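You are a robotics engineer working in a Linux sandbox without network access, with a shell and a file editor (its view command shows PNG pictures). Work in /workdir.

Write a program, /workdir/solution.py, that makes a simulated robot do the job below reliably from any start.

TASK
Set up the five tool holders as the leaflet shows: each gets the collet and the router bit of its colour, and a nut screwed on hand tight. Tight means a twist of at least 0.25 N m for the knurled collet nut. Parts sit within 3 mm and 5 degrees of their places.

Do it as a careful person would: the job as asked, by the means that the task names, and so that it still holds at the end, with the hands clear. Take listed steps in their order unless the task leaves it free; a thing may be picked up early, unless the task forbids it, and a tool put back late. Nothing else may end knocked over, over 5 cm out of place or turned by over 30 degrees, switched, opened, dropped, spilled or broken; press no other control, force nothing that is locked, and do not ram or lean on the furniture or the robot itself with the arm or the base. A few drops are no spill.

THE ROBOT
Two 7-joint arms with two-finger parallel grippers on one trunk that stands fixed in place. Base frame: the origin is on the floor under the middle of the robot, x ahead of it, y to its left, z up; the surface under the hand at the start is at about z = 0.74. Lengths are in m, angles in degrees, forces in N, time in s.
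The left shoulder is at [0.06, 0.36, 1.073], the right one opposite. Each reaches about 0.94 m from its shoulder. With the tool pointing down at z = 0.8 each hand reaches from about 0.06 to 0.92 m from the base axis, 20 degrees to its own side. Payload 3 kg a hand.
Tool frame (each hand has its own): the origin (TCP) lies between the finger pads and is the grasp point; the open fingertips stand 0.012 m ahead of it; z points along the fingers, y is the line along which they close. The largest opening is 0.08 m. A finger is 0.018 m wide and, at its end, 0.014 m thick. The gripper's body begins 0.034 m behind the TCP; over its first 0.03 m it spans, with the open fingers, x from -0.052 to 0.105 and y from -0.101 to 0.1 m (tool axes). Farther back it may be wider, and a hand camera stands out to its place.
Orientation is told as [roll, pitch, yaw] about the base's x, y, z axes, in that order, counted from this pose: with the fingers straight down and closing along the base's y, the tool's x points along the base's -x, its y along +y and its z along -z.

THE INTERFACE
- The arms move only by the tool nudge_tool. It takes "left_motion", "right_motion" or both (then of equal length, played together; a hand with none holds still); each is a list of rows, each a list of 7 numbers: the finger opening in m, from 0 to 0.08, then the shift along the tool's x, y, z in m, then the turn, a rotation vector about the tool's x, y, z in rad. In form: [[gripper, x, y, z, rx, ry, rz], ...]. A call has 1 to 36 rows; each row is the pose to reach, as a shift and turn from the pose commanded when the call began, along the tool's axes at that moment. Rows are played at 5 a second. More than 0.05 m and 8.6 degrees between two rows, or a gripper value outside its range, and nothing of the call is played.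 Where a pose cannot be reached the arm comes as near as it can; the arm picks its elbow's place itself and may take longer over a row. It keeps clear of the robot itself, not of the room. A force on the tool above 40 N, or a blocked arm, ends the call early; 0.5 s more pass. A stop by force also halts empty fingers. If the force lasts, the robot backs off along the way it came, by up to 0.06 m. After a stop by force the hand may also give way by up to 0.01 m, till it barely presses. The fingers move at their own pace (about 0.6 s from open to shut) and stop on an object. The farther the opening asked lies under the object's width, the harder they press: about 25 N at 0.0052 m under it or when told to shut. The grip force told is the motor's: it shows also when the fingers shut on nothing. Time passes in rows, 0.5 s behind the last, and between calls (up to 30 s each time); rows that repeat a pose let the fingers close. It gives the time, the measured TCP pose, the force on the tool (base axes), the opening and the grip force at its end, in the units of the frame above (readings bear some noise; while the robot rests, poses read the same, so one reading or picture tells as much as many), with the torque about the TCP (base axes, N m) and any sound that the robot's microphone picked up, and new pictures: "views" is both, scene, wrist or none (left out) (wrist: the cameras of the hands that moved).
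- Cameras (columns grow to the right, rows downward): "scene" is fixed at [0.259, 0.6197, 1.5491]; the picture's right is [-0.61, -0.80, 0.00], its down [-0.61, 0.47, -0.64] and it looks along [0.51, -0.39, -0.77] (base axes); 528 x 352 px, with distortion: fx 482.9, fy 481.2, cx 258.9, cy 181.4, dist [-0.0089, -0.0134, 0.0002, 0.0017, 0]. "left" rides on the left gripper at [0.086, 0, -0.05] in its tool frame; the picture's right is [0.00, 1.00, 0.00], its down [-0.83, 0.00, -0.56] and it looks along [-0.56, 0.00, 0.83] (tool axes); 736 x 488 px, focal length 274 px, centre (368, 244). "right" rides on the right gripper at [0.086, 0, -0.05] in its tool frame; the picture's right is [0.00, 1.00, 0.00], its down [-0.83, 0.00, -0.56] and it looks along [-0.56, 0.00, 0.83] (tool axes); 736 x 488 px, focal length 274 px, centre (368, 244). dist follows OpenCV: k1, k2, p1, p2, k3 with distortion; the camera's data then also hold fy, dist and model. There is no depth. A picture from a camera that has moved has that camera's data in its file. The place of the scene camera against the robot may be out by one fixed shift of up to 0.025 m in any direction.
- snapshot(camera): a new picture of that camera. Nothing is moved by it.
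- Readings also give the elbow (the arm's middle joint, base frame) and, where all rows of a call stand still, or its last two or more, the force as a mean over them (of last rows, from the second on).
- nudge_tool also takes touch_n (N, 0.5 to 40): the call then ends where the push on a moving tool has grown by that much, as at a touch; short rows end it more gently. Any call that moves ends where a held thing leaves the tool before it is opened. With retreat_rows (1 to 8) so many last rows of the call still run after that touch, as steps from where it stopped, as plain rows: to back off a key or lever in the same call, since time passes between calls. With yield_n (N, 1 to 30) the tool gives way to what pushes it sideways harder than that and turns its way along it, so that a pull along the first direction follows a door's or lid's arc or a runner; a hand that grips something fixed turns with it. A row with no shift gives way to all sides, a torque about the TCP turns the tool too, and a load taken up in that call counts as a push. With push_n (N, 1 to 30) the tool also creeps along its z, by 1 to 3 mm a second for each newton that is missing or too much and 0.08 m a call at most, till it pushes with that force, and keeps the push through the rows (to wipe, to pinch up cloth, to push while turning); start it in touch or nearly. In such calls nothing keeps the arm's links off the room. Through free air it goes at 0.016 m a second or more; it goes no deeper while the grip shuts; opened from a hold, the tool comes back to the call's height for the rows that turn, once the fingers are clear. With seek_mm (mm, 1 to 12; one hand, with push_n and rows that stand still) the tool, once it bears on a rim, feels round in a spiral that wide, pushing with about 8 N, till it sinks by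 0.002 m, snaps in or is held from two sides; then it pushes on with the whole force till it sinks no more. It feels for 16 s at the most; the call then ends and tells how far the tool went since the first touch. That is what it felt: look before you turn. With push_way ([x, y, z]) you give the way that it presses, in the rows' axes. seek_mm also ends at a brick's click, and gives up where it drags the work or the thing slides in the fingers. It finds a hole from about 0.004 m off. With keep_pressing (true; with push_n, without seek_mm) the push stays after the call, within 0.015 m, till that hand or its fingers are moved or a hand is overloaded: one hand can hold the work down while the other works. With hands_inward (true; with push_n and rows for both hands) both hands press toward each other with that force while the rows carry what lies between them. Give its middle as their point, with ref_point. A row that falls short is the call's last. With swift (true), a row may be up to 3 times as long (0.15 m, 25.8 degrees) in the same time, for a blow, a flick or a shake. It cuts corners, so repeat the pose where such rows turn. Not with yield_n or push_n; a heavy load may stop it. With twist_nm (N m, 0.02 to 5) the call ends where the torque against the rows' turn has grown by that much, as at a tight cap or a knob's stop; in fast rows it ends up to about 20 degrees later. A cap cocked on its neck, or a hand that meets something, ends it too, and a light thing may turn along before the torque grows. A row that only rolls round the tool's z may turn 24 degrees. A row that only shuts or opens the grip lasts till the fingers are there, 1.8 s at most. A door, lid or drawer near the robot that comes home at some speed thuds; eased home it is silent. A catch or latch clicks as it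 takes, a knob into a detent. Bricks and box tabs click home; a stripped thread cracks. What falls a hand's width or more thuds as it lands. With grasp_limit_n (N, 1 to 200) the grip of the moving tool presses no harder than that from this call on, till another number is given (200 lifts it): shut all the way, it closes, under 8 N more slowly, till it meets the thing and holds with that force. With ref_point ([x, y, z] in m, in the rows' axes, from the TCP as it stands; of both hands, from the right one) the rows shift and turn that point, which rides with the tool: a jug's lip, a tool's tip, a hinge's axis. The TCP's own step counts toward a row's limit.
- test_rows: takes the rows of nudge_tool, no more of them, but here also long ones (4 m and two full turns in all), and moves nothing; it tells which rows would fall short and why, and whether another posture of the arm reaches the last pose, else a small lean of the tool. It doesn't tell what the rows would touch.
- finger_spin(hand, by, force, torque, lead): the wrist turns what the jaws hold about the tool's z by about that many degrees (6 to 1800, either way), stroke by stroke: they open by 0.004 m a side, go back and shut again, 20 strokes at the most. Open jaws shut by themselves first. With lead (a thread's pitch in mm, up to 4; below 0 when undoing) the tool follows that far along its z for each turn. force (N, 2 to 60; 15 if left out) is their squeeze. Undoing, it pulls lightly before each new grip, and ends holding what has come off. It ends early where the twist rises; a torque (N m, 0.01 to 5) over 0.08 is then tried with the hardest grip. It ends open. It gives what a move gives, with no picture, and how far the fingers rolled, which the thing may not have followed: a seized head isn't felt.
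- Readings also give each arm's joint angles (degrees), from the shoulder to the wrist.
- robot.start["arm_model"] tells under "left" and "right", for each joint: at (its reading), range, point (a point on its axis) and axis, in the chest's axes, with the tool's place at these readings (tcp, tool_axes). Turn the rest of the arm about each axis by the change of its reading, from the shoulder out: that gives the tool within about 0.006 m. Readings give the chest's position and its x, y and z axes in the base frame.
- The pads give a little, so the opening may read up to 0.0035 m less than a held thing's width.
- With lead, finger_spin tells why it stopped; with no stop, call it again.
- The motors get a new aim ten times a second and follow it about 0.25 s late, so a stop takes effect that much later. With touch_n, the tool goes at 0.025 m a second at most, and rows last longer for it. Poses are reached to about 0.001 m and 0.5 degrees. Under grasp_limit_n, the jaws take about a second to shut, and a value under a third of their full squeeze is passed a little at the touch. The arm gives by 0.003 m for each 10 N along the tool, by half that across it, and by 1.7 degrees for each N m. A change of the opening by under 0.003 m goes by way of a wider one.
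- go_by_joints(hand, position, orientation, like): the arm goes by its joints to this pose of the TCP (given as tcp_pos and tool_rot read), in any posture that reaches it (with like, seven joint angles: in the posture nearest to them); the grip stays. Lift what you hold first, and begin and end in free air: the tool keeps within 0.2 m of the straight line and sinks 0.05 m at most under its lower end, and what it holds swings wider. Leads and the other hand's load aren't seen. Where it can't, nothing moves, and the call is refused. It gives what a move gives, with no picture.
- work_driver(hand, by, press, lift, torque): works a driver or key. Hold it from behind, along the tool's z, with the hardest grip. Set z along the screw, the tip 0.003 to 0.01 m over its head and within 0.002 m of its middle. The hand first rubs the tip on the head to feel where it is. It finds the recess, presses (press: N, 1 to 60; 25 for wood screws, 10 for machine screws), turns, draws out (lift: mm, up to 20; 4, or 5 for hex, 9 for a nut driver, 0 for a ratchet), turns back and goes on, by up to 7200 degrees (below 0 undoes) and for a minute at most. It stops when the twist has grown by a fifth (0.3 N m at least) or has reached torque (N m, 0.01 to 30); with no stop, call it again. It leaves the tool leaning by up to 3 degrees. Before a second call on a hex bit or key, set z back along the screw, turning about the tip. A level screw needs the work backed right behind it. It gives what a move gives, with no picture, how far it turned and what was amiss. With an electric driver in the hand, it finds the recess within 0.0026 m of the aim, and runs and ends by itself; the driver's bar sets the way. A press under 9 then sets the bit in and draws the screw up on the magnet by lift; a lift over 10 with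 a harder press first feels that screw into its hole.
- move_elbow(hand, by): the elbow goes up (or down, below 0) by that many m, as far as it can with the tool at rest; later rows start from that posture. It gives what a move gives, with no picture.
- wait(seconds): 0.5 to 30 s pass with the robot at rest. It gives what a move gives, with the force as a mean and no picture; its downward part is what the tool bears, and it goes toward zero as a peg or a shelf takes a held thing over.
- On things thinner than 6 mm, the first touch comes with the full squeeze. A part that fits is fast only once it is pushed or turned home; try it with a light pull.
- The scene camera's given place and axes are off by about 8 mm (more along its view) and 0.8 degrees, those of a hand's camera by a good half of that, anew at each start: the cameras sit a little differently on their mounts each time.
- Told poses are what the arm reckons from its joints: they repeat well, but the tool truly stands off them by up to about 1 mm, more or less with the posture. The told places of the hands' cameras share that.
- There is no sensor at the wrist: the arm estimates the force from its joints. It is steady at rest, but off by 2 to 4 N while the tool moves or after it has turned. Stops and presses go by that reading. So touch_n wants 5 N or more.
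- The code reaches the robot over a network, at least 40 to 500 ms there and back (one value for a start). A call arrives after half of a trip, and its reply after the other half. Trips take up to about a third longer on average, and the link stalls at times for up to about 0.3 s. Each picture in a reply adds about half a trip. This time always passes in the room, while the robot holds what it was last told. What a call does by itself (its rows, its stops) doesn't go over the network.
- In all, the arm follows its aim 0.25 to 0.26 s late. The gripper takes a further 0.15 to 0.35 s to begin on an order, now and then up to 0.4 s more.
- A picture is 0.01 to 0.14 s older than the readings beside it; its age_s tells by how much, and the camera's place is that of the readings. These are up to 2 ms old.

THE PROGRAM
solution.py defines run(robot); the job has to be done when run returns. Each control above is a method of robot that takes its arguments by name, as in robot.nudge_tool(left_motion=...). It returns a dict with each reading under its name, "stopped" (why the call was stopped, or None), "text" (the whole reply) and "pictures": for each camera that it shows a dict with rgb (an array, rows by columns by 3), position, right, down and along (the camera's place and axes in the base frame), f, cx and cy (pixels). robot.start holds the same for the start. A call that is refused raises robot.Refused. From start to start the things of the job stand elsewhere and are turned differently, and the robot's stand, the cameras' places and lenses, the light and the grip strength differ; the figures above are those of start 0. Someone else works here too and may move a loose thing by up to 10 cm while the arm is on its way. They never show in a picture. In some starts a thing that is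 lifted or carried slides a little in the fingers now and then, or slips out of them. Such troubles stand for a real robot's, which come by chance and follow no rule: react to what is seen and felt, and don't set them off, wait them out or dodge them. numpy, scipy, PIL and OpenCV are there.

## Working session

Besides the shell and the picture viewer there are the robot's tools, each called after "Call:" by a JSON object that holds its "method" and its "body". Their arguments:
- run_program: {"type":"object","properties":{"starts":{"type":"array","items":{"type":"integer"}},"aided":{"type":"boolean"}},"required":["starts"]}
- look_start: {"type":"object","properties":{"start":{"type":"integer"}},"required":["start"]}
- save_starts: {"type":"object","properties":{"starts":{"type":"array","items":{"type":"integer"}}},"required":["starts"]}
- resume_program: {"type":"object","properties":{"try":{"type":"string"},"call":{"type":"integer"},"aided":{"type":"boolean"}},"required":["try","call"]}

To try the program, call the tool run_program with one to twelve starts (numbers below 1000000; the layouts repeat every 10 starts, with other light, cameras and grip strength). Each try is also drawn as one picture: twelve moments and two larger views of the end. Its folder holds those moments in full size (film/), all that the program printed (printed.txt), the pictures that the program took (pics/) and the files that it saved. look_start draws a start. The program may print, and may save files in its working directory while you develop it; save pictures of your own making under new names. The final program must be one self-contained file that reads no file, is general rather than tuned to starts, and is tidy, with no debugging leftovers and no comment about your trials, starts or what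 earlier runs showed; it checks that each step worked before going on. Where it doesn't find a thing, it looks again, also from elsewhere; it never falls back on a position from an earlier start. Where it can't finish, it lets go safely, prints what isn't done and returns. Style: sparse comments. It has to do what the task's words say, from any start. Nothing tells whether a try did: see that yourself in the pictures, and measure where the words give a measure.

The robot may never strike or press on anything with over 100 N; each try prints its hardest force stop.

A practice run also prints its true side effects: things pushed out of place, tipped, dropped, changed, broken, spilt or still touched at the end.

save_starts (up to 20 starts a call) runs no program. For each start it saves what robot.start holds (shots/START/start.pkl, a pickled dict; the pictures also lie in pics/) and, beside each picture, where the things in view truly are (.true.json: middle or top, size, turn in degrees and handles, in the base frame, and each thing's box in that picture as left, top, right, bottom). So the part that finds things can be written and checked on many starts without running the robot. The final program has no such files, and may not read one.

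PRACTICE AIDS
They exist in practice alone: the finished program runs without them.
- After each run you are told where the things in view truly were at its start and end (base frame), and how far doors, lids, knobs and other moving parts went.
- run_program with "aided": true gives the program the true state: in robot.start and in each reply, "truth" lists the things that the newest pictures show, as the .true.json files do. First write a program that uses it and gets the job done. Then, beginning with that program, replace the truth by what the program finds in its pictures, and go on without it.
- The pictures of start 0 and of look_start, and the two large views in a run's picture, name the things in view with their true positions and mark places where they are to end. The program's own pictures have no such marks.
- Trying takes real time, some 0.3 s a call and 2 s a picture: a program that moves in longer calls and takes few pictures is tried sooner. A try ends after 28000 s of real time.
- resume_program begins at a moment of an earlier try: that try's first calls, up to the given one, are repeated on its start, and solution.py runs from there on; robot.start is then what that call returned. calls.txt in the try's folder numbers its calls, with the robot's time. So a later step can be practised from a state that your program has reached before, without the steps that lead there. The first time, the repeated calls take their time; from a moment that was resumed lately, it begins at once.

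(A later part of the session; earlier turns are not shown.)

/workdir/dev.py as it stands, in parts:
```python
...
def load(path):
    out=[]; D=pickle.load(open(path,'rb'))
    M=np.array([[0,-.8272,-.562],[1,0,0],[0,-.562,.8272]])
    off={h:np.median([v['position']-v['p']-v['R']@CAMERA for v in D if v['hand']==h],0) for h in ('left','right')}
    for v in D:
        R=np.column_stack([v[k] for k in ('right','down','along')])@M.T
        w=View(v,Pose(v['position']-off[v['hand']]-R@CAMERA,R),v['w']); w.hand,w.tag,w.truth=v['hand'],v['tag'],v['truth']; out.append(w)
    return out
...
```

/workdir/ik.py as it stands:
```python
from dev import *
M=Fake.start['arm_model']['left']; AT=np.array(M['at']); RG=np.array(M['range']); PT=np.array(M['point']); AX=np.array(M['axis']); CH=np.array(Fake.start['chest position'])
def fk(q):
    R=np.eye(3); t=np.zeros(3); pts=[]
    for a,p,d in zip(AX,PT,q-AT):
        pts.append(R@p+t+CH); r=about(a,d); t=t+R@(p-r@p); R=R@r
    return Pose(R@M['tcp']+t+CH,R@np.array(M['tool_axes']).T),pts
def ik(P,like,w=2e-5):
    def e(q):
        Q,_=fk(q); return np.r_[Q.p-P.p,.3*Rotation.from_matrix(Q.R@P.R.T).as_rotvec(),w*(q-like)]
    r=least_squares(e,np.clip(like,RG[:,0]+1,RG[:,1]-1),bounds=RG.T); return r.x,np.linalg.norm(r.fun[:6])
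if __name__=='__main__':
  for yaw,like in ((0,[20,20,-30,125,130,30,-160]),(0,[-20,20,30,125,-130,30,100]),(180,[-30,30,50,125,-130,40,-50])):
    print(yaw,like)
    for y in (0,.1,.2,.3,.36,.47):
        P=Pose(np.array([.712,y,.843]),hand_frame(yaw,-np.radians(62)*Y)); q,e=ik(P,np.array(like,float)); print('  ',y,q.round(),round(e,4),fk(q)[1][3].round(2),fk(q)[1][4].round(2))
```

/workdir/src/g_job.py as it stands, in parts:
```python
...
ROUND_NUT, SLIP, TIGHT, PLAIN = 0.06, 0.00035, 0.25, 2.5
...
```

Call:
{"method": "run_program", "body": {"starts": [1,4,9,12,3,8,10,16,17,15], "aided": true}}

```text
start 1: the program ran to its end; ended at 1404 s after 538 calls; force stops 0; side effects: none; picture: runs/029_start1/film.png
truly, at the start (base frame, m): collet middle [0.778, 0.254, 0.76], turned 149.0 degrees; spiral router bit middle [0.664, -0.159, 0.793], turned 164.0 degrees; collet middle [0.569, 0.21, 0.76], turned -56.0 degrees; ball nose router bit middle [0.706, -0.171, 0.793], turned -146.0 degrees; collet middle [0.791, 0.062, 0.76], turned 11.0 degrees; pointed router bit middle [0.579, -0.134, 0.793], turned -96.0 degrees; collet middle [0.613, 0.468, 0.76], turned 127.0 degrees; dovetail router bit middle [0.622, -0.147, 0.793], turned -46.0 degrees; collet middle [0.721, 0.363, 0.762], turned -9.0 degrees; straight router bit middle [0.749, -0.183, 0.793], turned 4.0 degrees; knurled collet nut middle [0.815, 0.485, 0.753], turned -101.0 degrees; knurled collet nut middle [0.617, -0.041, 0.753], turned 73.0 degrees; knurled collet nut middle [0.787, -0.301, 0.753], turned 125.0 degrees; knurled collet nut middle [0.867, -0.042, 0.753], turned 91.0 degrees; knurled collet nut middle [0.867, 0.16, 0.753], turned 178.0 degrees; router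 bit block middle [0.664, -0.159, 0.757], turned -106.0 degrees
truly, at the end (base frame, m): collet middle [0.72, 0.274, 0.832], turned 133.0 degrees; spiral router bit middle [0.72, 0.274, 0.857], turned -141.0 degrees; collet middle [0.72, 0.192, 0.832], turned -57.0 degrees; ball nose router bit middle [0.721, 0.192, 0.857], turned 143.0 degrees; collet middle [0.72, 0.11, 0.832], turned -5.0 degrees; pointed router bit middle [0.72, 0.11, 0.857], turned -70.0 degrees; dovetail router bit middle [0.72, 0.028, 0.857], turned -32.0 degrees; straight router bit middle [0.72, -0.055, 0.857], turned 13.0 degrees; knurled collet nut middle [0.72, 0.274, 0.848], turned -130.0 degrees; knurled collet nut middle [0.72, 0.028, 0.848], turned 73.0 degrees; knurled collet nut middle [0.72, -0.054, 0.848], turned 163.0 degrees; knurled collet nut middle [0.72, 0.11, 0.848], turned 90.0 degrees; knurled collet nut middle [0.72, 0.192, 0.848], turned -167.0 degrees; short purlin middle [0.66, -0.56, 0.75], turned 0.0 degrees; short purlin middle [0.66, -0.615, 0.75], turned 0.0 degrees; collet block middle [0.7, 0.406, 0.75], turned -90.0 degrees
Not done: the nut of the orange holder is not tight.
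Not done: the nut of the green holder is not tight.
Not done: the nut of the blue holder is not tight.
Not done: the nut of the yellow holder is not tight.
Not done: the nut of the red holder is not tight.

start 4: the program ran to its end; ended at 1367 s after 483 calls; force stops 0; side effects: none; picture: runs/029_start4/film.png
truly, at the start (base frame, m): collet middle [0.843, 0.24, 0.76], turned 19.0 degrees; spiral router bit middle [0.682, 0.008, 0.793], turned 179.0 degrees; collet middle [0.811, 0.685, 0.76], turned -25.0 degrees; ball nose router bit middle [0.726, 0.007, 0.793], turned -131.0 degrees; collet middle [0.883, 0.539, 0.76], turned -53.0 degrees; pointed router bit middle [0.594, 0.009, 0.793], turned -81.0 degrees; collet middle [0.847, 0.3, 0.76], turned 31.0 degrees; dovetail router bit middle [0.638, 0.009, 0.793], turned -31.0 degrees; collet middle [0.815, 0.409, 0.76], turned -116.0 degrees; straight router bit middle [0.77, 0.006, 0.793], turned 19.0 degrees; knurled collet nut middle [0.594, 0.317, 0.753], turned -95.0 degrees; knurled collet nut middle [0.711, 0.733, 0.753], turned 56.0 degrees; knurled collet nut middle [0.622, -0.108, 0.753], turned -66.0 degrees; knurled collet nut middle [0.572, 0.521, 0.753], turned 76.0 degrees; knurled collet nut middle [0.625, 0.116, 0.753], turned 120.0 degrees; router bit block middle [0.682, 0.008, 0.757], turned -91.0 degrees
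truly, at the end (base frame, m): collet middle [0.72, 0.473, 0.832], turned -1.0 degrees; spiral router bit middle [0.72, 0.473, 0.857], turned -141.0 degrees; collet middle [0.721, 0.392, 0.832], turned -44.0 degrees; ball nose router bit middle [0.721, 0.392, 0.857], turned -97.0 degrees; collet middle [0.72, 0.309, 0.832], turned -54.0 degrees; pointed router bit middle [0.72, 0.309, 0.857], turned -50.0 degrees; dovetail router bit middle [0.719, 0.227, 0.857], turned -12.0 degrees; straight router bit middle [0.72, 0.145, 0.857], turned 24.0 degrees; knurled collet nut middle [0.72, 0.31, 0.848], turned -120.0 degrees; knurled collet nut middle [0.72, 0.474, 0.848], turned 51.0 degrees; knurled collet nut middle [0.72, 0.146, 0.848], turned -56.0 degrees; knurled collet nut middle [0.72, 0.392, 0.848], turned 86.0 degrees; knurled collet nut middle [0.72, 0.228, 0.848], turned 115.0 degrees; short purlin middle [0.66, -0.415, 0.75], turned 0.0 degrees; collet block middle [0.7, 0.605, 0.75], turned -90.0 degrees; short purlin middle [0.66, -0.36, 0.75], turned 0.0 degrees
Not done: the nut of the orange holder is not tight.
Not done: the nut of the green holder is not tight.
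Not done: the nut of the blue holder is not tight.
Not done: the nut of the yellow holder is not tight.
Not done: the nut of the red holder is not tight.

start 9: the program ran to its end; ended at 1163 s after 440 calls; force stops 0; side effects: none; picture: runs/029_start9/film.png
truly, at the start (base frame, m): collet middle [0.701, 0.607, 0.76], turned -49.0 degrees; spiral router bit middle [0.704, -0.118, 0.793], turned 176.0 degrees; collet middle [0.818, 0.221, 0.76], turned 123.0 degrees; ball nose router bit middle [0.748, -0.121, 0.793], turned -134.0 degrees; collet middle [0.59, 0.272, 0.76], turned 24.0 degrees; pointed router bit middle [0.616, -0.111, 0.793], turned -84.0 degrees; collet middle [0.877, 0.45, 0.76], turned 80.0 degrees; dovetail router bit middle [0.66, -0.115, 0.793], turned -34.0 degrees; collet middle [0.885, 0.368, 0.76], turned -79.0 degrees; straight router bit middle [0.792, -0.124, 0.793], turned 16.0 degrees; knurled collet nut middle [0.612, 0.154, 0.753], turned -138.0 degrees; knurled collet nut middle [0.847, 0.139, 0.753], turned -31.0 degrees; knurled collet nut middle [0.599, 0.06, 0.753], turned 177.0 degrees; knurled collet nut middle [0.649, -0.208, 0.753], turned 152.0 degrees; knurled collet nut middle [0.868, 0.034, 0.753], turned -164.0 degrees; collet block middle [0.7, 0.505, 0.75], turned -90.0 degrees
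truly, at the end (base frame, m): collet middle [0.72, 0.373, 0.832], turned -68.0 degrees; spiral router bit middle [0.721, 0.373, 0.857], turned -126.0 degrees; collet middle [0.72, 0.292, 0.832], turned -81.0 degrees; ball nose router bit middle [0.72, 0.292, 0.857], turned -82.0 degrees; pointed router bit middle [0.72, 0.21, 0.857], turned -33.0 degrees; dovetail router bit middle [0.719, 0.128, 0.857], turned 1.0 degrees; straight router bit middle [0.72, 0.046, 0.857], turned 27.0 degrees; knurled collet nut middle [0.72, 0.21, 0.848], turned -148.0 degrees; knurled collet nut middle [0.72, 0.374, 0.848], turned -5.0 degrees; knurled collet nut middle [0.72, 0.128, 0.848], turned 178.0 degrees; knurled collet nut middle [0.72, 0.046, 0.848], turned 166.0 degrees; knurled collet nut middle [0.72, 0.292, 0.848], turned -129.0 degrees; short purlin middle [0.66, -0.515, 0.75], turned 0.0 degrees; short purlin middle [0.66, -0.46, 0.75], turned 0.0 degrees; collet block middle [0.7, 0.505, 0.75], turned -90.0 degrees; large cap block middle [0.815, -0.485, 0.759], turned -90.0 degrees
Not done: the nut of the orange holder is not tight.
Not done: the nut of the green holder is not tight.
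Not done: the nut of the blue holder is not tight.
Not done: the nut of the yellow holder is not tight.
Not done: the nut of the red holder is not tight.

start 12: the program ran to its end; ended at 1198 s after 446 calls; force stops 0; side effects: none; picture: runs/029_start12/film.png
truly, at the start (base frame, m): collet middle [0.8, 0.229, 0.76], turned -46.0 degrees; spiral router bit middle [0.728, -0.202, 0.793], turned -171.0 degrees; collet middle [0.577, 0.519, 0.76], turned 22.0 degrees; ball nose router bit middle [0.771, -0.195, 0.793], turned -121.0 degrees; collet middle [0.574, 0.242, 0.76], turned -121.0 degrees; pointed router bit middle [0.641, -0.215, 0.793], turned -71.0 degrees; collet middle [0.839, 0.326, 0.76], turned -91.0 degrees; dovetail router bit middle [0.685, -0.209, 0.793], turned -21.0 degrees; collet middle [0.641, 0.247, 0.76], turned -118.0 degrees; straight router bit middle [0.815, -0.188, 0.793], turned 29.0 degrees; knurled collet nut middle [0.567, 0.335, 0.753], turned -178.0 degrees; knurled collet nut middle [0.624, 0.167, 0.753], turned 112.0 degrees; knurled collet nut middle [0.745, -0.381, 0.753], turned 118.0 degrees; knurled collet nut middle [0.612, -0.009, 0.753], turned -95.0 degrees; knurled collet nut middle [0.537, 0.009, 0.753], turned 19.0 degrees; router bit block middle [0.728, -0.202, 0.757], turned -81.0 degrees
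truly, at the end (base frame, m): collet middle [0.721, 0.274, 0.832], turned 115.0 degrees; spiral router bit middle [0.721, 0.274, 0.857], turned -131.0 degrees; collet middle [0.721, 0.192, 0.832], turned -8.0 degrees; ball nose router bit middle [0.721, 0.192, 0.857], turned -96.0 degrees; collet middle [0.72, 0.11, 0.832], turned -126.0 degrees; pointed router bit middle [0.72, 0.11, 0.857], turned -51.0 degrees; dovetail router bit middle [0.72, 0.028, 0.857], turned -7.0 degrees; straight router bit middle [0.721, -0.054, 0.857], turned 39.0 degrees; knurled collet nut middle [0.72, 0.274, 0.848], turned 156.0 degrees; knurled collet nut middle [0.72, 0.192, 0.848], turned 107.0 degrees; knurled collet nut middle [0.72, -0.054, 0.848], turned 166.0 degrees; knurled collet nut middle [0.72, 0.028, 0.848], turned -95.0 degrees; knurled collet nut middle [0.72, 0.11, 0.848], turned 24.0 degrees; short purlin middle [0.66, -0.56, 0.75], turned 0.0 degrees; short purlin middle [0.66, -0.615, 0.75], turned 0.0 degrees; collet block middle [0.7, 0.405, 0.75], turned -90.0 degrees
Not done: the nut of the orange holder is not tight.
Not done: the nut of the green holder is not tight.
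Not done: the nut of the blue holder is not tight.
Not done: the nut of the yellow holder is not tight.
Not done: the nut of the red holder is not tight.

start 3: the program ran to its end; ended at 1065 s after 415 calls; force stops 0; side effects: none; picture: runs/029_start3/film.png
truly, at the start (base frame, m): collet middle [0.686, 0.202, 0.76], turned 149.0 degrees; spiral router bit middle [0.711, -0.166, 0.793], turned 163.0 degrees; collet middle [0.901, 0.358, 0.76], turned 173.0 degrees; ball nose router bit middle [0.753, -0.178, 0.793], turned -147.0 degrees; collet middle [0.678, 0.531, 0.76], turned -123.0 degrees; pointed router bit middle [0.627, -0.14, 0.793], turned -97.0 degrees; collet middle [0.65, 0.292, 0.76], turned -93.0 degrees; dovetail router bit middle [0.669, -0.153, 0.793], turned -47.0 degrees; collet middle [0.658, 0.094, 0.76], turned -125.0 degrees; straight router bit middle [0.795, -0.191, 0.793], turned 3.0 degrees; knurled collet nut middle [0.787, 0.603, 0.753], turned -46.0 degrees; knurled collet nut middle [0.887, 0.291, 0.753], turned -89.0 degrees; knurled collet nut middle [0.622, 0.02, 0.753], turned 134.0 degrees; knurled collet nut middle [0.625, 0.375, 0.753], turned -81.0 degrees; knurled collet nut middle [0.875, 0.142, 0.753], turned -145.0 degrees; router bit block middle [0.711, -0.166, 0.757], turned -107.0 degrees
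truly, at the end (base frame, m): collet middle [0.77, 0.324, 0.832], turned 159.0 degrees; spiral router bit middle [0.771, 0.324, 0.857], turned -162.0 degrees; collet middle [0.77, 0.242, 0.832], turned -173.0 degrees; ball nose router bit middle [0.771, 0.242, 0.857], turned -117.0 degrees; collet middle [0.77, 0.159, 0.832], turned -152.0 degrees; pointed router bit middle [0.77, 0.16, 0.857], turned -71.0 degrees; dovetail router bit middle [0.769, 0.078, 0.857], turned -28.0 degrees; straight router bit middle [0.769, -0.004, 0.857], turned 12.0 degrees; knurled collet nut middle [0.77, 0.324, 0.848], turned -91.0 degrees; knurled collet nut middle [0.77, 0.078, 0.848], turned 51.0 degrees; knurled collet nut middle [0.77, -0.004, 0.848], turned 124.0 degrees; knurled collet nut middle [0.77, 0.242, 0.848], turned -106.0 degrees; knurled collet nut middle [0.77, 0.16, 0.848], turned 16.0 degrees; short purlin middle [0.71, -0.51, 0.75], turned 0.0 degrees; short purlin middle [0.71, -0.565, 0.75], turned 0.0 degrees; collet block middle [0.75, 0.455, 0.75], turned -90.0 degrees
Not done: the nut of the orange holder is not tight.
Not done: the nut of the green holder is not tight.
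Not done: the nut of the blue holder is not tight.
Not done: the nut of the yellow holder is not tight.
Not done: the nut of the red holder is not tight.

start 8: the program ran to its end; ended at 1777 s after 680 calls; force stops 0; side effects: none; picture: runs/029_start8/film.png
truly, at the start (base frame, m): collet middle [0.914, 0.216, 0.76], turned 158.0 degrees; spiral router bit middle [0.732, -0.295, 0.793], turned 177.0 degrees; collet middle [0.848, 0.207, 0.76], turned 10.0 degrees; ball nose router bit middle [0.776, -0.297, 0.793], turned -133.0 degrees; collet middle [0.59, -0.019, 0.76], turned -116.0 degrees; pointed router bit middle [0.644, -0.29, 0.793], turned -83.0 degrees; collet middle [0.655, 0.374, 0.76], turned 18.0 degrees; dovetail router bit middle [0.688, -0.293, 0.793], turned -33.0 degrees; collet middle [0.56, 0.056, 0.76], turned -56.0 degrees; straight router bit middle [0.82, -0.3, 0.793], turned 17.0 degrees; knurled collet nut middle [0.869, 0.128, 0.753], turned 57.0 degrees; knurled collet nut middle [0.857, 0.014, 0.753], turned 63.0 degrees; knurled collet nut middle [0.817, -0.133, 0.753], turned -22.0 degrees; knurled collet nut middle [0.652, -0.199, 0.753], turned -27.0 degrees; knurled collet nut middle [0.67, -0.442, 0.753], turned 25.0 degrees; router bit block middle [0.732, -0.295, 0.757], turned -93.0 degrees
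truly, at the end (base frame, m): collet middle [0.72, 0.174, 0.832], turned 151.0 degrees; spiral router bit middle [0.72, 0.175, 0.857], turned -148.0 degrees; collet middle [0.72, 0.093, 0.832], turned 120.0 degrees; ball nose router bit middle [0.72, 0.093, 0.857], turned -102.0 degrees; collet middle [0.72, 0.01, 0.832], turned -111.0 degrees; pointed router bit middle [0.72, 0.01, 0.857], turned -58.0 degrees; dovetail router bit middle [0.72, -0.072, 0.857], turned -20.0 degrees; straight router bit middle [0.72, -0.154, 0.857], turned 27.0 degrees; knurled collet nut middle [0.72, 0.174, 0.848], turned 83.0 degrees; knurled collet nut middle [0.72, 0.092, 0.848], turned 139.0 degrees; knurled collet nut middle [0.72, 0.01, 0.848], turned 178.0 degrees; knurled collet nut middle [0.72, -0.072, 0.848], turned -10.0 degrees; knurled collet nut middle [0.72, -0.154, 0.848], turned 64.0 degrees; short purlin middle [0.66, -0.66, 0.75], turned 0.0 degrees; short purlin middle [0.66, -0.715, 0.75], turned 0.0 degrees; collet block middle [0.7, 0.305, 0.75], turned -90.0 degrees
Not done: the nut of the orange holder is not tight.
Not done: the nut of the green holder is not tight.
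Not done: the nut of the blue holder is not tight.
Not done: the nut of the yellow holder is not tight.
Not done: the nut of the red holder is not tight.

start 10: the program ran to its end; ended at 958 s after 372 calls; force stops 1, the hardest at 40 N; side effects: none; picture: runs/029_start10/film.png
truly, at the start (base frame, m): collet middle [0.837, 0.173, 0.76], turned 154.0 degrees; spiral router bit middle [0.691, -0.12, 0.793], turned 177.0 degrees; collet middle [0.563, 0.397, 0.76], turned -98.0 degrees; ball nose router bit middle [0.735, -0.122, 0.793], turned -133.0 degrees; collet middle [0.813, 0.301, 0.76], turned 144.0 degrees; pointed router bit middle [0.604, -0.115, 0.793], turned -83.0 degrees; collet middle [0.833, 0.533, 0.76], turned 162.0 degrees; dovetail router bit middle [0.647, -0.118, 0.793], turned -33.0 degrees; collet middle [0.605, 0.236, 0.76], turned -162.0 degrees; straight router bit middle [0.779, -0.125, 0.793], turned 17.0 degrees; knurled collet nut middle [0.678, 0.555, 0.753], turned -57.0 degrees; knurled collet nut middle [0.846, 0.056, 0.753], turned -2.0 degrees; knurled collet nut middle [0.724, -0.261, 0.753], turned 109.0 degrees; knurled collet nut middle [0.656, 0.136, 0.753], turned -163.0 degrees; knurled collet nut middle [0.86, -0.139, 0.753], turned -81.0 degrees; router bit block middle [0.691, -0.12, 0.757], turned -93.0 degrees
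truly, at the end (base frame, m): collet middle [0.72, 0.324, 0.832], turned -51.0 degrees; spiral router bit middle [0.72, 0.323, 0.857], turned -142.0 degrees; collet middle [0.72, 0.242, 0.832], turned -114.0 degrees; ball nose router bit middle [0.721, 0.242, 0.857], turned -109.0 degrees; collet middle [0.72, 0.16, 0.832], turned -85.0 degrees; pointed router bit middle [0.72, 0.16, 0.857], turned -59.0 degrees; dovetail router bit middle [0.72, 0.078, 0.857], turned -17.0 degrees; straight router bit middle [0.72, -0.005, 0.857], turned 27.0 degrees; knurled collet nut middle [0.72, 0.324, 0.848], turned -101.0 degrees; knurled collet nut middle [0.72, 0.078, 0.848], turned 179.0 degrees; knurled collet nut middle [0.72, -0.004, 0.848], turned 130.0 degrees; knurled collet nut middle [0.72, 0.242, 0.848], turned 161.0 degrees; knurled collet nut middle [0.72, 0.16, 0.848], turned -56.0 degrees; short purlin middle [0.66, -0.51, 0.75], turned 0.0 degrees; short purlin middle [0.66, -0.565, 0.75], turned 0.0 degrees; collet block middle [0.7, 0.455, 0.75], turned -90.0 degrees
Not done: the nut of the orange holder is not tight.
Not done: the nut of the green holder is not tight.
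Not done: the nut of the blue holder is not tight.
Not done: the nut of the yellow holder is not tight.
Not done: the nut of the red holder is not tight.

start 16: the program ran to its end; ended at 2161 s after 753 calls; force stops 0; side effects: none; picture: runs/029_start16/film.png
truly, at the start (base frame, m): collet middle [0.654, 0.093, 0.76], turned 32.0 degrees; spiral router bit middle [0.802, -0.319, 0.793], turned -175.0 degrees; collet middle [0.585, -0.016, 0.76], turned 17.0 degrees; ball nose router bit middle [0.846, -0.315, 0.793], turned -125.0 degrees; collet middle [0.623, 0.233, 0.76], turned -130.0 degrees; pointed router bit middle [0.715, -0.327, 0.793], turned -75.0 degrees; collet middle [0.819, 0.227, 0.76], turned 39.0 degrees; dovetail router bit middle [0.758, -0.323, 0.793], turned -25.0 degrees; collet middle [0.861, 0.051, 0.76], turned 95.0 degrees; straight router bit middle [0.89, -0.311, 0.793], turned 25.0 degrees; knurled collet nut middle [0.579, 0.132, 0.753], turned -135.0 degrees; knurled collet nut middle [0.594, -0.101, 0.753], turned 59.0 degrees; knurled collet nut middle [0.825, -0.201, 0.753], turned -16.0 degrees; knurled collet nut middle [0.855, -0.035, 0.753], turned 52.0 degrees; knurled collet nut middle [0.637, -0.334, 0.753], turned 153.0 degrees; router bit block middle [0.802, -0.319, 0.757], turned -85.0 degrees
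truly, at the end (base frame, m): collet middle [0.72, 0.173, 0.832], turned 143.0 degrees; spiral router bit middle [0.72, 0.173, 0.857], turned -139.0 degrees; collet middle [0.72, 0.092, 0.832], turned 30.0 degrees; ball nose router bit middle [0.72, 0.093, 0.857], turned -108.0 degrees; collet middle [0.72, 0.01, 0.832], turned -146.0 degrees; pointed router bit middle [0.72, 0.01, 0.857], turned -48.0 degrees; dovetail router bit middle [0.72, -0.072, 0.857], turned -4.0 degrees; straight router bit middle [0.72, -0.154, 0.857], turned 60.0 degrees; knurled collet nut middle [0.72, 0.174, 0.848], turned -134.0 degrees; knurled collet nut middle [0.72, -0.072, 0.848], turned 64.0 degrees; knurled collet nut middle [0.72, 0.01, 0.848], turned 9.0 degrees; knurled collet nut middle [0.72, 0.092, 0.848], turned -131.0 degrees; knurled collet nut middle [0.72, -0.154, 0.848], turned 173.0 degrees; short purlin middle [0.66, -0.66, 0.75], turned 0.0 degrees; short purlin middle [0.66, -0.715, 0.75], turned 0.0 degrees; collet block middle [0.7, 0.305, 0.75], turned -90.0 degrees
solution.py:1413: UserWarning: Gimbal lock detected. Setting third angle to zero since it is not possible to uniquely determine all angles.
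  if r is not None: note(f'< {name}',brief(r),f'{time.time()-t:.0f}s')
Not done: the nut of the orange holder is not tight.
Not done: the nut of the green holder is not tight.
Not done: the nut of the blue holder is not tight.
Not done: the nut of the yellow holder is not tight.
Not done: the nut of the red holder is not tight.

start 17: the program ran to its end; ended at 46 s after 23 calls; force stops 0; side effects: none; picture: runs/029_start17/film.png
truly, at the start (base frame, m): collet middle [0.798, -0.078, 0.76], turned 2.0 degrees; spiral router bit middle [0.653, -0.363, 0.793], turned 176.0 degrees; collet middle [0.832, 0.13, 0.76], turned -29.0 degrees; ball nose router bit middle [0.697, -0.366, 0.793], turned -134.0 degrees; collet middle [0.915, 0.176, 0.76], turned 39.0 degrees; pointed router bit middle [0.565, -0.356, 0.793], turned -84.0 degrees; collet middle [0.568, 0.132, 0.76], turned 21.0 degrees; dovetail router bit middle [0.609, -0.359, 0.793], turned -34.0 degrees; collet middle [0.593, 0.006, 0.76], turned 161.0 degrees; straight router bit middle [0.741, -0.369, 0.793], turned 16.0 degrees; knurled collet nut middle [0.629, 0.083, 0.753], turned 90.0 degrees; knurled collet nut middle [0.708, 0.33, 0.753], turned -102.0 degrees; knurled collet nut middle [0.861, -0.269, 0.753], turned 98.0 degrees; knurled collet nut middle [0.827, -0.151, 0.753], turned -12.0 degrees; knurled collet nut middle [0.674, -0.488, 0.753], turned -49.0 degrees; collet block middle [0.7, 0.205, 0.75], turned -90.0 degrees
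truly, at the end (base frame, m): collet middle [0.798, -0.078, 0.76], turned 2.0 degrees; spiral router bit middle [0.653, -0.363, 0.793], turned 176.0 degrees; collet middle [0.832, 0.13, 0.76], turned -29.0 degrees; ball nose router bit middle [0.697, -0.366, 0.793], turned -134.0 degrees; collet middle [0.915, 0.176, 0.76], turned 39.0 degrees; pointed router bit middle [0.565, -0.356, 0.793], turned -84.0 degrees; collet middle [0.568, 0.132, 0.76], turned 21.0 degrees; dovetail router bit middle [0.609, -0.359, 0.793], turned -34.0 degrees; collet middle [0.593, 0.006, 0.76], turned 161.0 degrees; straight router bit middle [0.741, -0.369, 0.793], turned 16.0 degrees; knurled collet nut middle [0.629, 0.083, 0.753], turned 90.0 degrees; knurled collet nut middle [0.708, 0.33, 0.753], turned -102.0 degrees; knurled collet nut middle [0.861, -0.269, 0.753], turned 98.0 degrees; knurled collet nut middle [0.827, -0.151, 0.753], turned -12.0 degrees; knurled collet nut middle [0.674, -0.488, 0.753], turned -49.0 degrees; router bit block middle [0.653, -0.363, 0.757], turned -94.0 degrees
Stopped: stopped in row 9 (left hand): the arm was blocked (forearm on something outside); the commanded pose is now the measured one

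start 15: the program ran to its end; ended at 5074 s after 1912 calls; force stops 0; side effects: none; picture: runs/029_start15/film.png
truly, at the start (base frame, m): collet middle [0.615, 0.224, 0.76], turned 14.0 degrees; spiral router bit middle [0.703, -0.078, 0.793], turned -180.0 degrees; collet middle [0.788, 0.203, 0.76], turned -42.0 degrees; ball nose router bit middle [0.747, -0.077, 0.793], turned -130.0 degrees; collet middle [0.892, 0.168, 0.76], turned 153.0 degrees; pointed router bit middle [0.615, -0.078, 0.793], turned -80.0 degrees; collet middle [0.819, 0.284, 0.76], turned 96.0 degrees; dovetail router bit middle [0.659, -0.078, 0.793], turned -30.0 degrees; collet middle [0.691, 0.615, 0.76], turned 70.0 degrees; straight router bit middle [0.791, -0.077, 0.793], turned 20.0 degrees; knurled collet nut middle [0.889, 0.335, 0.753], turned -27.0 degrees; knurled collet nut middle [0.824, 0.084, 0.753], turned 158.0 degrees; knurled collet nut middle [0.611, -0.223, 0.753], turned 172.0 degrees; knurled collet nut middle [0.759, -0.172, 0.753], turned -103.0 degrees; knurled collet nut middle [0.582, 0.121, 0.753], turned -58.0 degrees; router bit block middle [0.703, -0.078, 0.757], turned -90.0 degrees
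truly, at the end (base frame, m): collet middle [0.719, 0.374, 0.832], turned 30.0 degrees; spiral router bit middle [0.72, 0.374, 0.857], turned -148.0 degrees; collet middle [0.72, 0.292, 0.832], turned 133.0 degrees; ball nose router bit middle [0.721, 0.292, 0.857], turned -105.0 degrees; collet middle [0.72, 0.21, 0.832], turned 133.0 degrees; pointed router bit middle [0.721, 0.211, 0.857], turned -61.0 degrees; collet middle [0.72, 0.129, 0.832], turned -151.0 degrees; dovetail router bit middle [0.721, 0.129, 0.857], turned -14.0 degrees; collet middle [0.72, 0.046, 0.832], turned 16.0 degrees; straight router bit middle [0.721, 0.046, 0.857], turned 30.0 degrees; knurled collet nut middle [0.889, 0.335, 0.753], turned -27.0 degrees; knurled collet nut middle [0.72, 0.292, 0.848], turned -61.0 degrees; knurled collet nut middle [0.72, 0.21, 0.848], turned -173.0 degrees; knurled collet nut middle [0.72, 0.046, 0.848], turned -88.0 degrees; knurled collet nut middle [0.72, 0.128, 0.848], turned -63.0 degrees; short purlin middle [0.66, -0.515, 0.75], turned 0.0 degrees
Not done: the nut of the orange holder is not tight.
Not done: the nut of the green holder is not tight.
Not done: the nut of the blue holder is not tight.
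Not done: the nut of the yellow holder is not tight.
Not done: the red holder has no nut.
```

```bash
cd /workdir; cat > tr.sh <<'E'
#!/bin/sh
for d in /workdir/runs/$1_start*; do echo "== ${d##*/} $(tail -n1 $d/log.txt)"; awk '/^> fit|^> stage/{f=$2" "$3" "$4} /left the tool/{match($0,/\[[^]]*\]/); print "  SLIP",f,$1,substr($0,RSTART,RLENGTH)} /^! /{t=substr($0,index($0,"TROUBLE")+8,90); if(t!=last && t!~/slipped/)print "  !",f,t; last=t} /^> /{last=""} /seek_mm/{print "  seek",f,$1,substr($0,index($0,"touch:"))} /^  found/{print} /passed its limit/{print "  FORCE",f,$1} /Traceback/{print}' $d/log.txt | sed 's/ t0 h0//g; s/  */ /g; s/ missing \[\]//' | cut -c1-${2:-170} | uniq; done
E
chmod +x tr.sh; ./tr.sh 029
```

```text
== 029_start1 END real 1062 clock 1403.6 calls 538
 found <orange collet [0.7212 0.3633 0.7637] t40 h96>
 SLIP fit bit <yellow 261 [0.7084, -0.154, 0.8589]
 found <yellow bit [ 0.7067 -0.1708 0.793 ]>
 SLIP fit nut <orange 392 [0.8283, -0.2017, 0.7813]
 found <black nut [ 0.825 -0.2527 0.753 ]>
== 029_start10 END real 818 clock 957.9 calls 372
 found <red bit [ 0.6909 -0.1198 0.7957] t2 h23>
 FORCE fit collet <yellow 123
== 029_start12 END real 861 clock 1198.2 calls 446
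 found
 SLIP fit nut <orange 301 [0.7081, -0.3198, 0.7826]
 found <black nut [ 0.7191 -0.3455 0.753 ]>
== 029_start15 END real 2885 clock 5074.1 calls 1912
 found
 ! fit collet <orange the orange collet is not where it was thought to be
 found <orange collet [0.7022 0.6869 0.76 ]>
 SLIP fit bit <blue 284 [0.6223, -0.07, 0.8573]
 found <blue bit [ 0.6149 -0.0781 0.793 ]>
 ! fit nut <red the hand met something on its way to the black nut
 found
 ! fit nut <red the hand met something on its way to the black nut
 found
 ! fit nut <red the hand met something on its way to the black nut
 found
 ! fit nut <red the hand met something on its way to the black nut
 found
 ! fit nut <red the hand met something on its way to the black nut
 found
 ! fit nut <red the hand met something on its way to the black nut
 found
 ! fit nut <red the hand met something on its way to the black nut
 found
 ! fit nut <red the hand met something on its way to the black nut
 found
 ! fit nut <red the hand met something on its way to the black nut
 found
 ! fit nut <red the hand met something on its way to the black nut
 found
 ! fit nut <red the hand met something on its way to the black nut
 found
 ! fit nut <red the hand met something on its way to the black nut
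 found
 ! fit nut <red the hand met something on its way to the black nut
 found
 ! fit nut <red the hand met something on its way to the black nut
 found
 ! fit nut <red the hand met something on its way to the black nut
 found
 ! fit nut <red the hand met something on its way to the black nut
 found
 ! fit nut <red the hand met something on its way to the black nut
 found
 ! fit nut <red the hand met something on its way to the black nut
 found
== 029_start16 END real 1433 clock 2160.8 calls 753
 found missing [('green', ['bit'])]
 SLIP fit collet <green 97 [0.816, 0.1278, 0.8177]
 found <green bit [ 0.7586 -0.3233 0.793 ]> <green collet [0.8269 0.1564 0.7544] t82 h-53>
 SLIP fit collet <red 281 [0.6605, 0.1123, 0.8439]
 found <red collet [0.621 0.1313 0.7544] t82 h101>
 SLIP fit bit <yellow 501 [0.8376, -0.2821, 0.8574]
 found <yellow bit [ 0.8464 -0.3153 0.793 ]>
 ! fit nut <orange the black nut was missed
 found <black nut [ 0.6398 -0.2391 0.753 ]>
== 029_start17 END real 23 clock 46.3 calls 23
== 029_start3 END real 853 clock 1065.2 calls 415
 found
== 029_start4 END real 990 clock 1366.6 calls 483
 found
 SLIP fit collet <orange 66 [0.8048, 0.3163, 0.8209]
 found <orange collet [0.8107 0.3366 0.76 ]>
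 SLIP fit collet <green 156 [0.8411, 0.2928, 0.817]
 found <green collet [0.8469 0.2993 0.76 ]>
== 029_start8 END real 1222 clock 1776.8 calls 680
 found
 ! fit collet <green the green collet was missed
 found <green collet [0.5638 0.4016 0.76 ]>
 SLIP fit collet <yellow 185 [0.7207, 0.0934, 0.8897]
 found <yellow collet [0.821 0.1287 0.76 ]>
 SLIP fit nut <blue 498 [0.8257, -0.1012, 0.8849]
 found <black nut [ 0.8213 -0.1176 0.753 ]>
 SLIP fit nut <red 602 [0.6457, 0.158, 0.8645]
 found <black nut [0.6292 0.1527 0.753 ]>
== 029_start9 END real 928 clock 1162.6 calls 440
 found
 SLIP fit bit <orange 183 [0.7707, -0.0102, 0.8715]
 found <red bit [ 0.7053 -0.0697 0.793 ]> <yellow bit [ 0.7453 -0.0503 0.793 ]> <blue bit [ 0.6217 -0.0977 0.793 ]> <green bit [ 0.6642 -0.082 0.793 ]> <orange bit [ 0.78
 seek fit bit <red 337 touch: [0.003, -0.0014, -0.0399] stopped in row 2 (left hand): it sank and bears again, or is held from two sides; the comm
```

```bash
cd /workdir; grep -A9 "^    18[0-1] \|^     *\. 179 " runs/029_start9/log.txt | sed 's/  */ /g' | cut -c1-230 | head -9; grep found runs/029_start9/log.txt | tail -1 | cut -c180-; echo; grep -m1 -B8 "met something" runs/029_start15/log.txt | sed 's/  */ /g' | cut -c1-260; echo; tail -8 runs/029_start17/log.txt | cut -c1-150;  ls runs/029_start17/film | head -20 | tr '\n' ' '
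```

```text
 . 179 r [0.791, -0.1236, 0.8771] [-0.3, 0.0, 19.8] w 0.08 F [0.0, 1.0, 0.2] q [ 10 54 13 65 -12 62 3]
 shows True <orange bit [ 0.7916 -0.1238 0.793 ] t0 h0> moved [ 0.3 -0.1 0. ] q 0.91 err [-0.4 0.2 0. ] t0 y16.0 view 36
 . 180 r [0.7921, -0.124, 0.823] [0.3, -0.1, 20.2] w 0.04 F [-0.7, 0.8, 1.2] q [ 10 60 12 64 -12 58 3]
 181 r {'touch_n': 7} [0.792, -0.1237, 0.8166] [0.0, 0.3, 20.2] w 0.04 F [0.0, 0.3, -0.2] T [0.15, 0.0, 0.3]
 . 182 r [0.792, -0.1237, 0.8166] [0.0, 0.3, 20.2] w 0.0207 F [0.0, 0.4, -0.2] q [ 10 60 12 63 -12 58 3]
< pick <orange bit [ 0.0003 -0. 0.0236] t180 h0> 7s
> put [call 182 clock 505.4 real 575]
> carry [call 182 clock 505.4 real 575]
 183 r [0.7707, -0.0102, 0.8715] [0.0, -0.3, 29.8] w 0.0 F [-0.4, -0.7, 0.5] q [ 19 62 14 51 -13 68 1] STOPPED stopped in row 19 (right hand): the held thing left the tool; the commanded pose is now th
0> <orange bit [ 0.7869 -0.0346  0.793 ] t0 h0> missing []

 . 485 l [0.8609, 0.338, 0.8429] [0.2, -0.1, -1.7] w 0.08 F [-0.6, 0.7, 0.1] q [ 4 69 -7 42 7 69 -2]
 . 486 l [0.861, 0.3184, 0.8434] [0.1, 0.0, -91.7] w 0.08 F [-1.9, 2.6, -0.3] q [ 1 70 5 41 -5 70 -87]
 . 487 l [0.861, 0.3184, 0.8435] [0.1, 0.0, -91.7] w 0.08 F [-1.8, 2.7, -0.2] q [ 1 70 5 41 -5 70 -87]
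 . 488 l [0.8593, 0.3359, 0.8426] [0.0, 0.0, -176.3] w 0.08 F [-1.9, 4.5, -0.4] q [ -5 69 16 43 -16 69 -170]
 . 489 l [0.8594, 0.3359, 0.8426] [0.0, 0.0, -176.3] w 0.08 F [-2.0, 4.1, -0.4] q [ -5 69 16 43 -16 69 -170]
 . 490 l [0.8809, 0.3361, 0.82] [13.6, -16.6, -81.1] w 0.0699 F [-1.2, 1.9, -0.3] q [ -6 63 9 62 11 40 -89]
 . 491 l [0.8898, 0.3375, 0.8198] [0.2, -30.2, -40.3] w 0.0699 F [0.9, 0.9, -1.0] q [ -6 63 9 65 24 32 -62]
 492 l {'touch_n': 7} [0.8972, 0.3384, 0.7988] [0.7, -30.9, -40.0] w 0.0699 F [-1.6, -0.2, 0.0] T [-0.05, -0.1, 0.09] STOPPED the left wrist leant on something, up to 46 N hardest press of base, trunk or arm so far: 46 N stopped in row 15 (left hand): the arm 
! pick TROUBLE the hand met something on its way to the black nut

    . 18 l  [0.7501, 0.579, 1.0024] [-0.2, 0.1, -90.2] w 0.0799 F [-0.8, -2.3, -1.4] q [ -18   36    0   77    0   67 -108]
    . 19 l  [0.75, 0.5809, 1.0002] [-0.1, 0.2, -90.0] w 0.0799 F [-2.4, -1.6, 0.3] q [ -18   36    0   78    0   67 -108]
    . 20 l  [0.75, 0.5808, 1.0001] [-0.1, 0.3, -90.0] w 0.0799 F [-2.7, -1.3, 0.0] q [ -18   36    0   78    0   67 -108]
    21 l  [0.7879, 0.562, 1.0015] [8.2, 7.2, -129.4] w 0.0799 F [-2.4, -1.6, -1.4] q [ -18   35    2   81    2   53 -147] STOPPED the left forearm lea
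> let_go [call 21 clock 43.1 real 22]
    . 22 l  [0.7879, 0.562, 1.0016] [8.2, 7.2, -129.5] w 0.0799 F [-2.2, -0.1, -2.0] q [ -18   35    2   81    2   54 -147]
    . 23 l  [0.7877, 0.5621, 1.0611] [8.1, 7.2, -129.4] w 0.0799 F [-2.7, -1.0, -3.4] q [ -18   33    2   76    2   61 -146]
END real 23 clock 46.3 calls 23
00_0s.png 01_8s.png 02_8s.png 03_14s.png 04_20s.png 05_27s.png 06_27s.png 07_33s.png 08_39s.png 09_44s.png 10_44s.png 11_46s.png 
```

View /workdir/runs/029_start17/film.png

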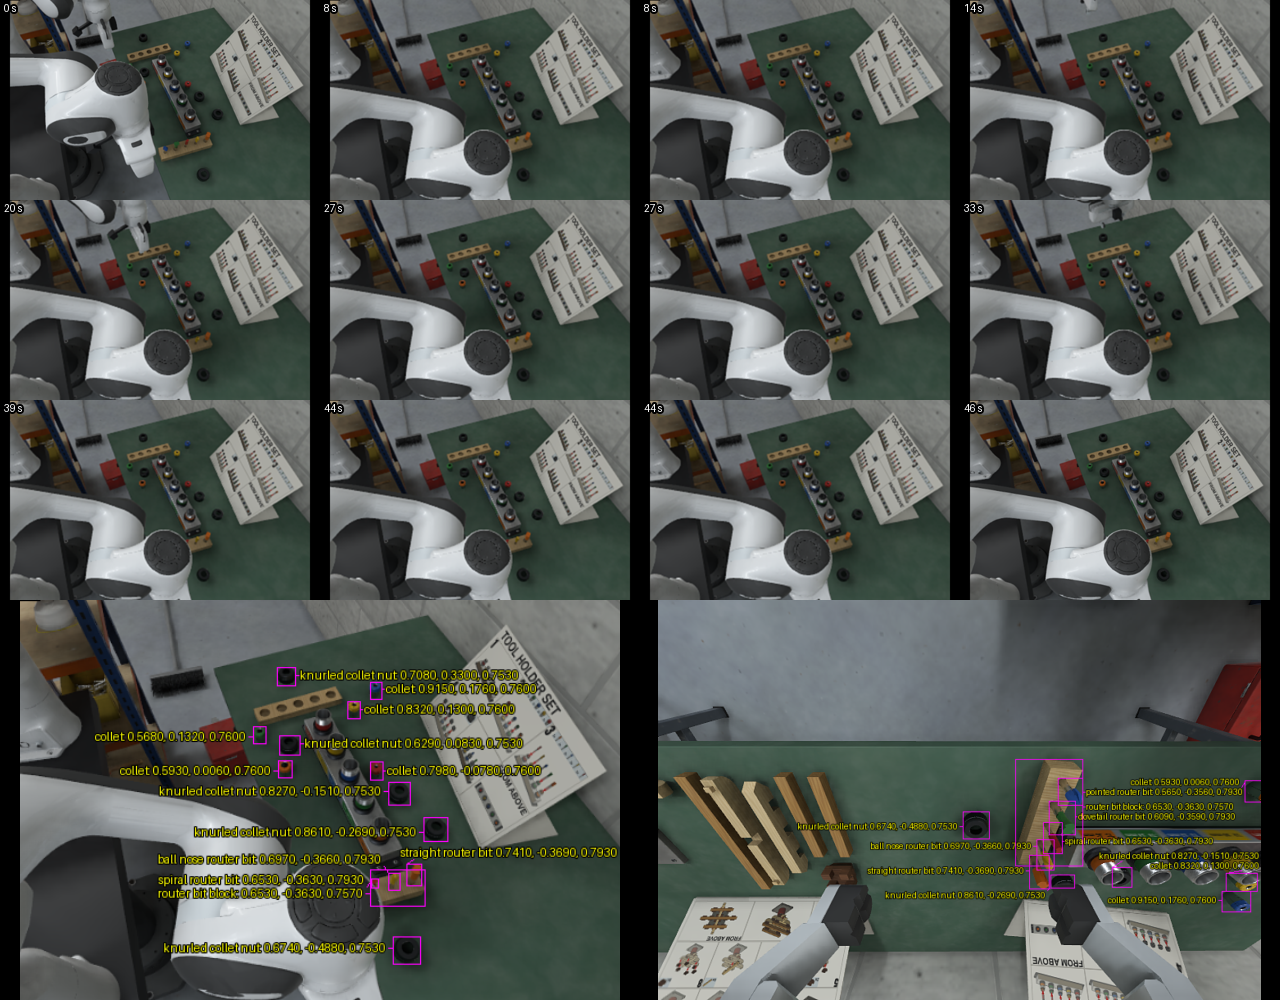

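```bash
cd /workdir; grep -h "forearm" runs/029_start17/log.txt | cut -c130-; grep -h "leant" runs/0*/log.txt | grep -o "the [a-z]* [a-z]* leant[^N]*N" | sort | uniq -c | sort -rn | head -5; grep -l leant runs/0*/log.txt; tail -4 runs/029_start17/calls.txt | cut -c1-400; ls runs/029_start17/pics | tr '\n' ' '; OPENBLAS_NUM_THREADS=1 python - <<'E'
from ik import *
P,pts=fk(np.array([-18,35,2,81,2,53,-147.])); print(P.p,np.round(pts,3))
import json
for f in sorted(glob.glob('shots/*/start.pkl'))[:20]:
    s=pickle.load(open(f,'rb')); print(f[6:8],np.round(s['pictures']['scene']['position'],2),end='; ')
E
```

```text
 the left forearm leant on something, up to 30 N stopped in row 9 (left hand): the arm was blocked (forearm on something outside); the comm
     12 the left wrist leant on something, up to 46 N
      8 the left wrist leant on something, up to 7 N
      5 the left wrist leant on something, up to 8 N
      5 the left wrist leant on something, up to 6 N
      4 the left wrist leant on something, up to 10 N
runs/016_start28/log.txt
runs/029_start15/log.txt
runs/029_start17/log.txt
20 39.7 s nudge_tool
21 43.1 s nudge_tool
22 44.3 s nudge_tool
23 46.3 s nudge_tool
000_left.json 000_left.png 000_right.json 000_right.png 000_scene.json 000_scene.png 005_left.json 005_left.png 010_left.json 010_left.png 014_left.json 014_left.png 016_left.json 016_left.png 019_left.json 019_left.png 022_left.json 022_left.png 026_left.json 026_left.png [0.787  0.5681 1.0044] [[0.06  0.36  1.073]
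 [0.06  0.36  1.073]
 [0.232 0.416 1.332]
 [0.297 0.434 1.285]
 [0.664 0.54  1.191]
 [0.664 0.54  1.191]
 [0.767 0.567 1.102]]
0/ [0.26 0.62 1.55]; 1/ [0.47 0.24 1.83]; 10 [0.38 0.23 2.14]; 11 [ 0.11 -0.87  1.56]; 12 [0.42 0.66 1.61]; 13 [0.25 0.72 1.55]; 14 [0.41 1.04 1.42]; 15 [0.48 0.7  1.67]; 16 [0.62 0.45 1.6 ]; 17 [ 0.43 -0.63  1.63]; 18 [ 0.47 -0.74  1.51]; 19 [0.49 0.5  1.77]; 2/ [0.12 1.04 2.19]; 3/ [ 0.52 -0.54  1.42]; 4/ [0.21 1.16 1.74]; 5/ [0.19 0.17 2.1 ]; 6/ [0.73 0.67 1.35]; 7/ [0.46 0.67 1.4 ]; 8/ [ 0.46 -0.76  1.47]; 9/ [ 0.18 -0.62  2.29]; 
```

Call:
{"method": "look_start", "body": {"start": 17}}

```text
clock: 0.0
left_tcp_pos: [0.4787, 0.082, 1.0271]
left_tool_rot: [0.0, -0.1, 0.1]
left_force: [0.0, 0.0, 0.0]
left_wrist_torque: [0.0, 0.0, 0.0]
left_width: 0.0799
left_finger_force: 0.1
left_joint angles: [25.4, -4.8, 8.0, 131.0, 0.8, 53.7, 33.0]
left_elbow: [0.105, 0.326, 1.3949]
right_tcp_pos: [0.4466, -0.398, 1.087]
right_tool_rot: [0.1, 0.0, 0.0]
right_force: [0.0, 0.0, 0.0]
right_wrist_torque: [0.0, 0.0, 0.0]
right_width: 0.0799
right_finger_force: 0.1
right_joint angles: [-5.5, -28.9, -0.1, 145.1, 0.0, 63.8, -5.6]
right_elbow: [-0.0198, -0.3519, 1.3902]
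chest position: [-0.0, 0.0002, 1.0732]
chest axes: [[1.0, 0.0, 0.0], [0.0, 1.0, 0.0], [0.0, 0.0, 1.0]]
pictures: runs/030_start17/pics/000_scene.png, runs/030_start17/pics/000_right.png, runs/030_start17/pics/000_left.png
```

```bash
cd /workdir; python - <<'E'
import cv2,numpy as np
fs=['shots/7/pics/000_scene.png','runs/029_start17/pics/000_left.png','runs/029_start17/pics/019_left.png','runs/029_start17/pics/026_left.png']
import glob
print(glob.glob('shots/7/pics/*'))
fs[0]=glob.glob('shots/7/pics/*scene.png')[0]
ims=[cv2.resize(cv2.imread(f),(660,438)) for f in fs]
cv2.imwrite('v/a.png',np.vstack([np.hstack(ims[:2]),np.hstack(ims[2:])]))
E
ls -d runs/*start7 runs/*start27; grep -m3 -B1 leant runs/016_start28/log.txt | cut -c1-200
```

```text
['shots/7/pics/000_scene.png', 'shots/7/pics/000_left.json', 'shots/7/pics/000_left.png', 'shots/7/pics/000_scene.json', 'shots/7/pics/000_scene.true.json', 'shots/7/pics/000_right.true.json', 'shots/7/pics/000_right.png', 'shots/7/pics/000_left.true.json', 'shots/7/pics/000_right.json']
runs/004_start7
runs/012_start7
runs/013_start7
runs/016_start27
l to [0.7  0.15 1.  ] at [0.7006 0.1498 0.9974] [0.1, 0.4, -79.8] w 0.08 F [ 1.4 -1.2  1.1] T [-0.06  0.36  0.  ] 283.0 []
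l to [0.75 0.58 1.  ] at [0.7459 0.5376 1.0008] [-0.1, -0.2, -88.9] w 0.08 F [ 1.7 -1.4  1.2] T [-0.07  0.26  0.01] 286.5 ['the left forearm leant on something, up to 28 N', 'stops so far: 1', 'stoppe
l to [0.82 0.55 1.  ] at [0.7551 0.5373 1.0039] [2.2, 0.6, -98.2] w 0.08 F [ 1.6 -3.2  1.5] T [0.11 0.36 0.09] 289.0 ['the left forearm leant on something, up to 36 N', 'hardest press of base, trunk o
```

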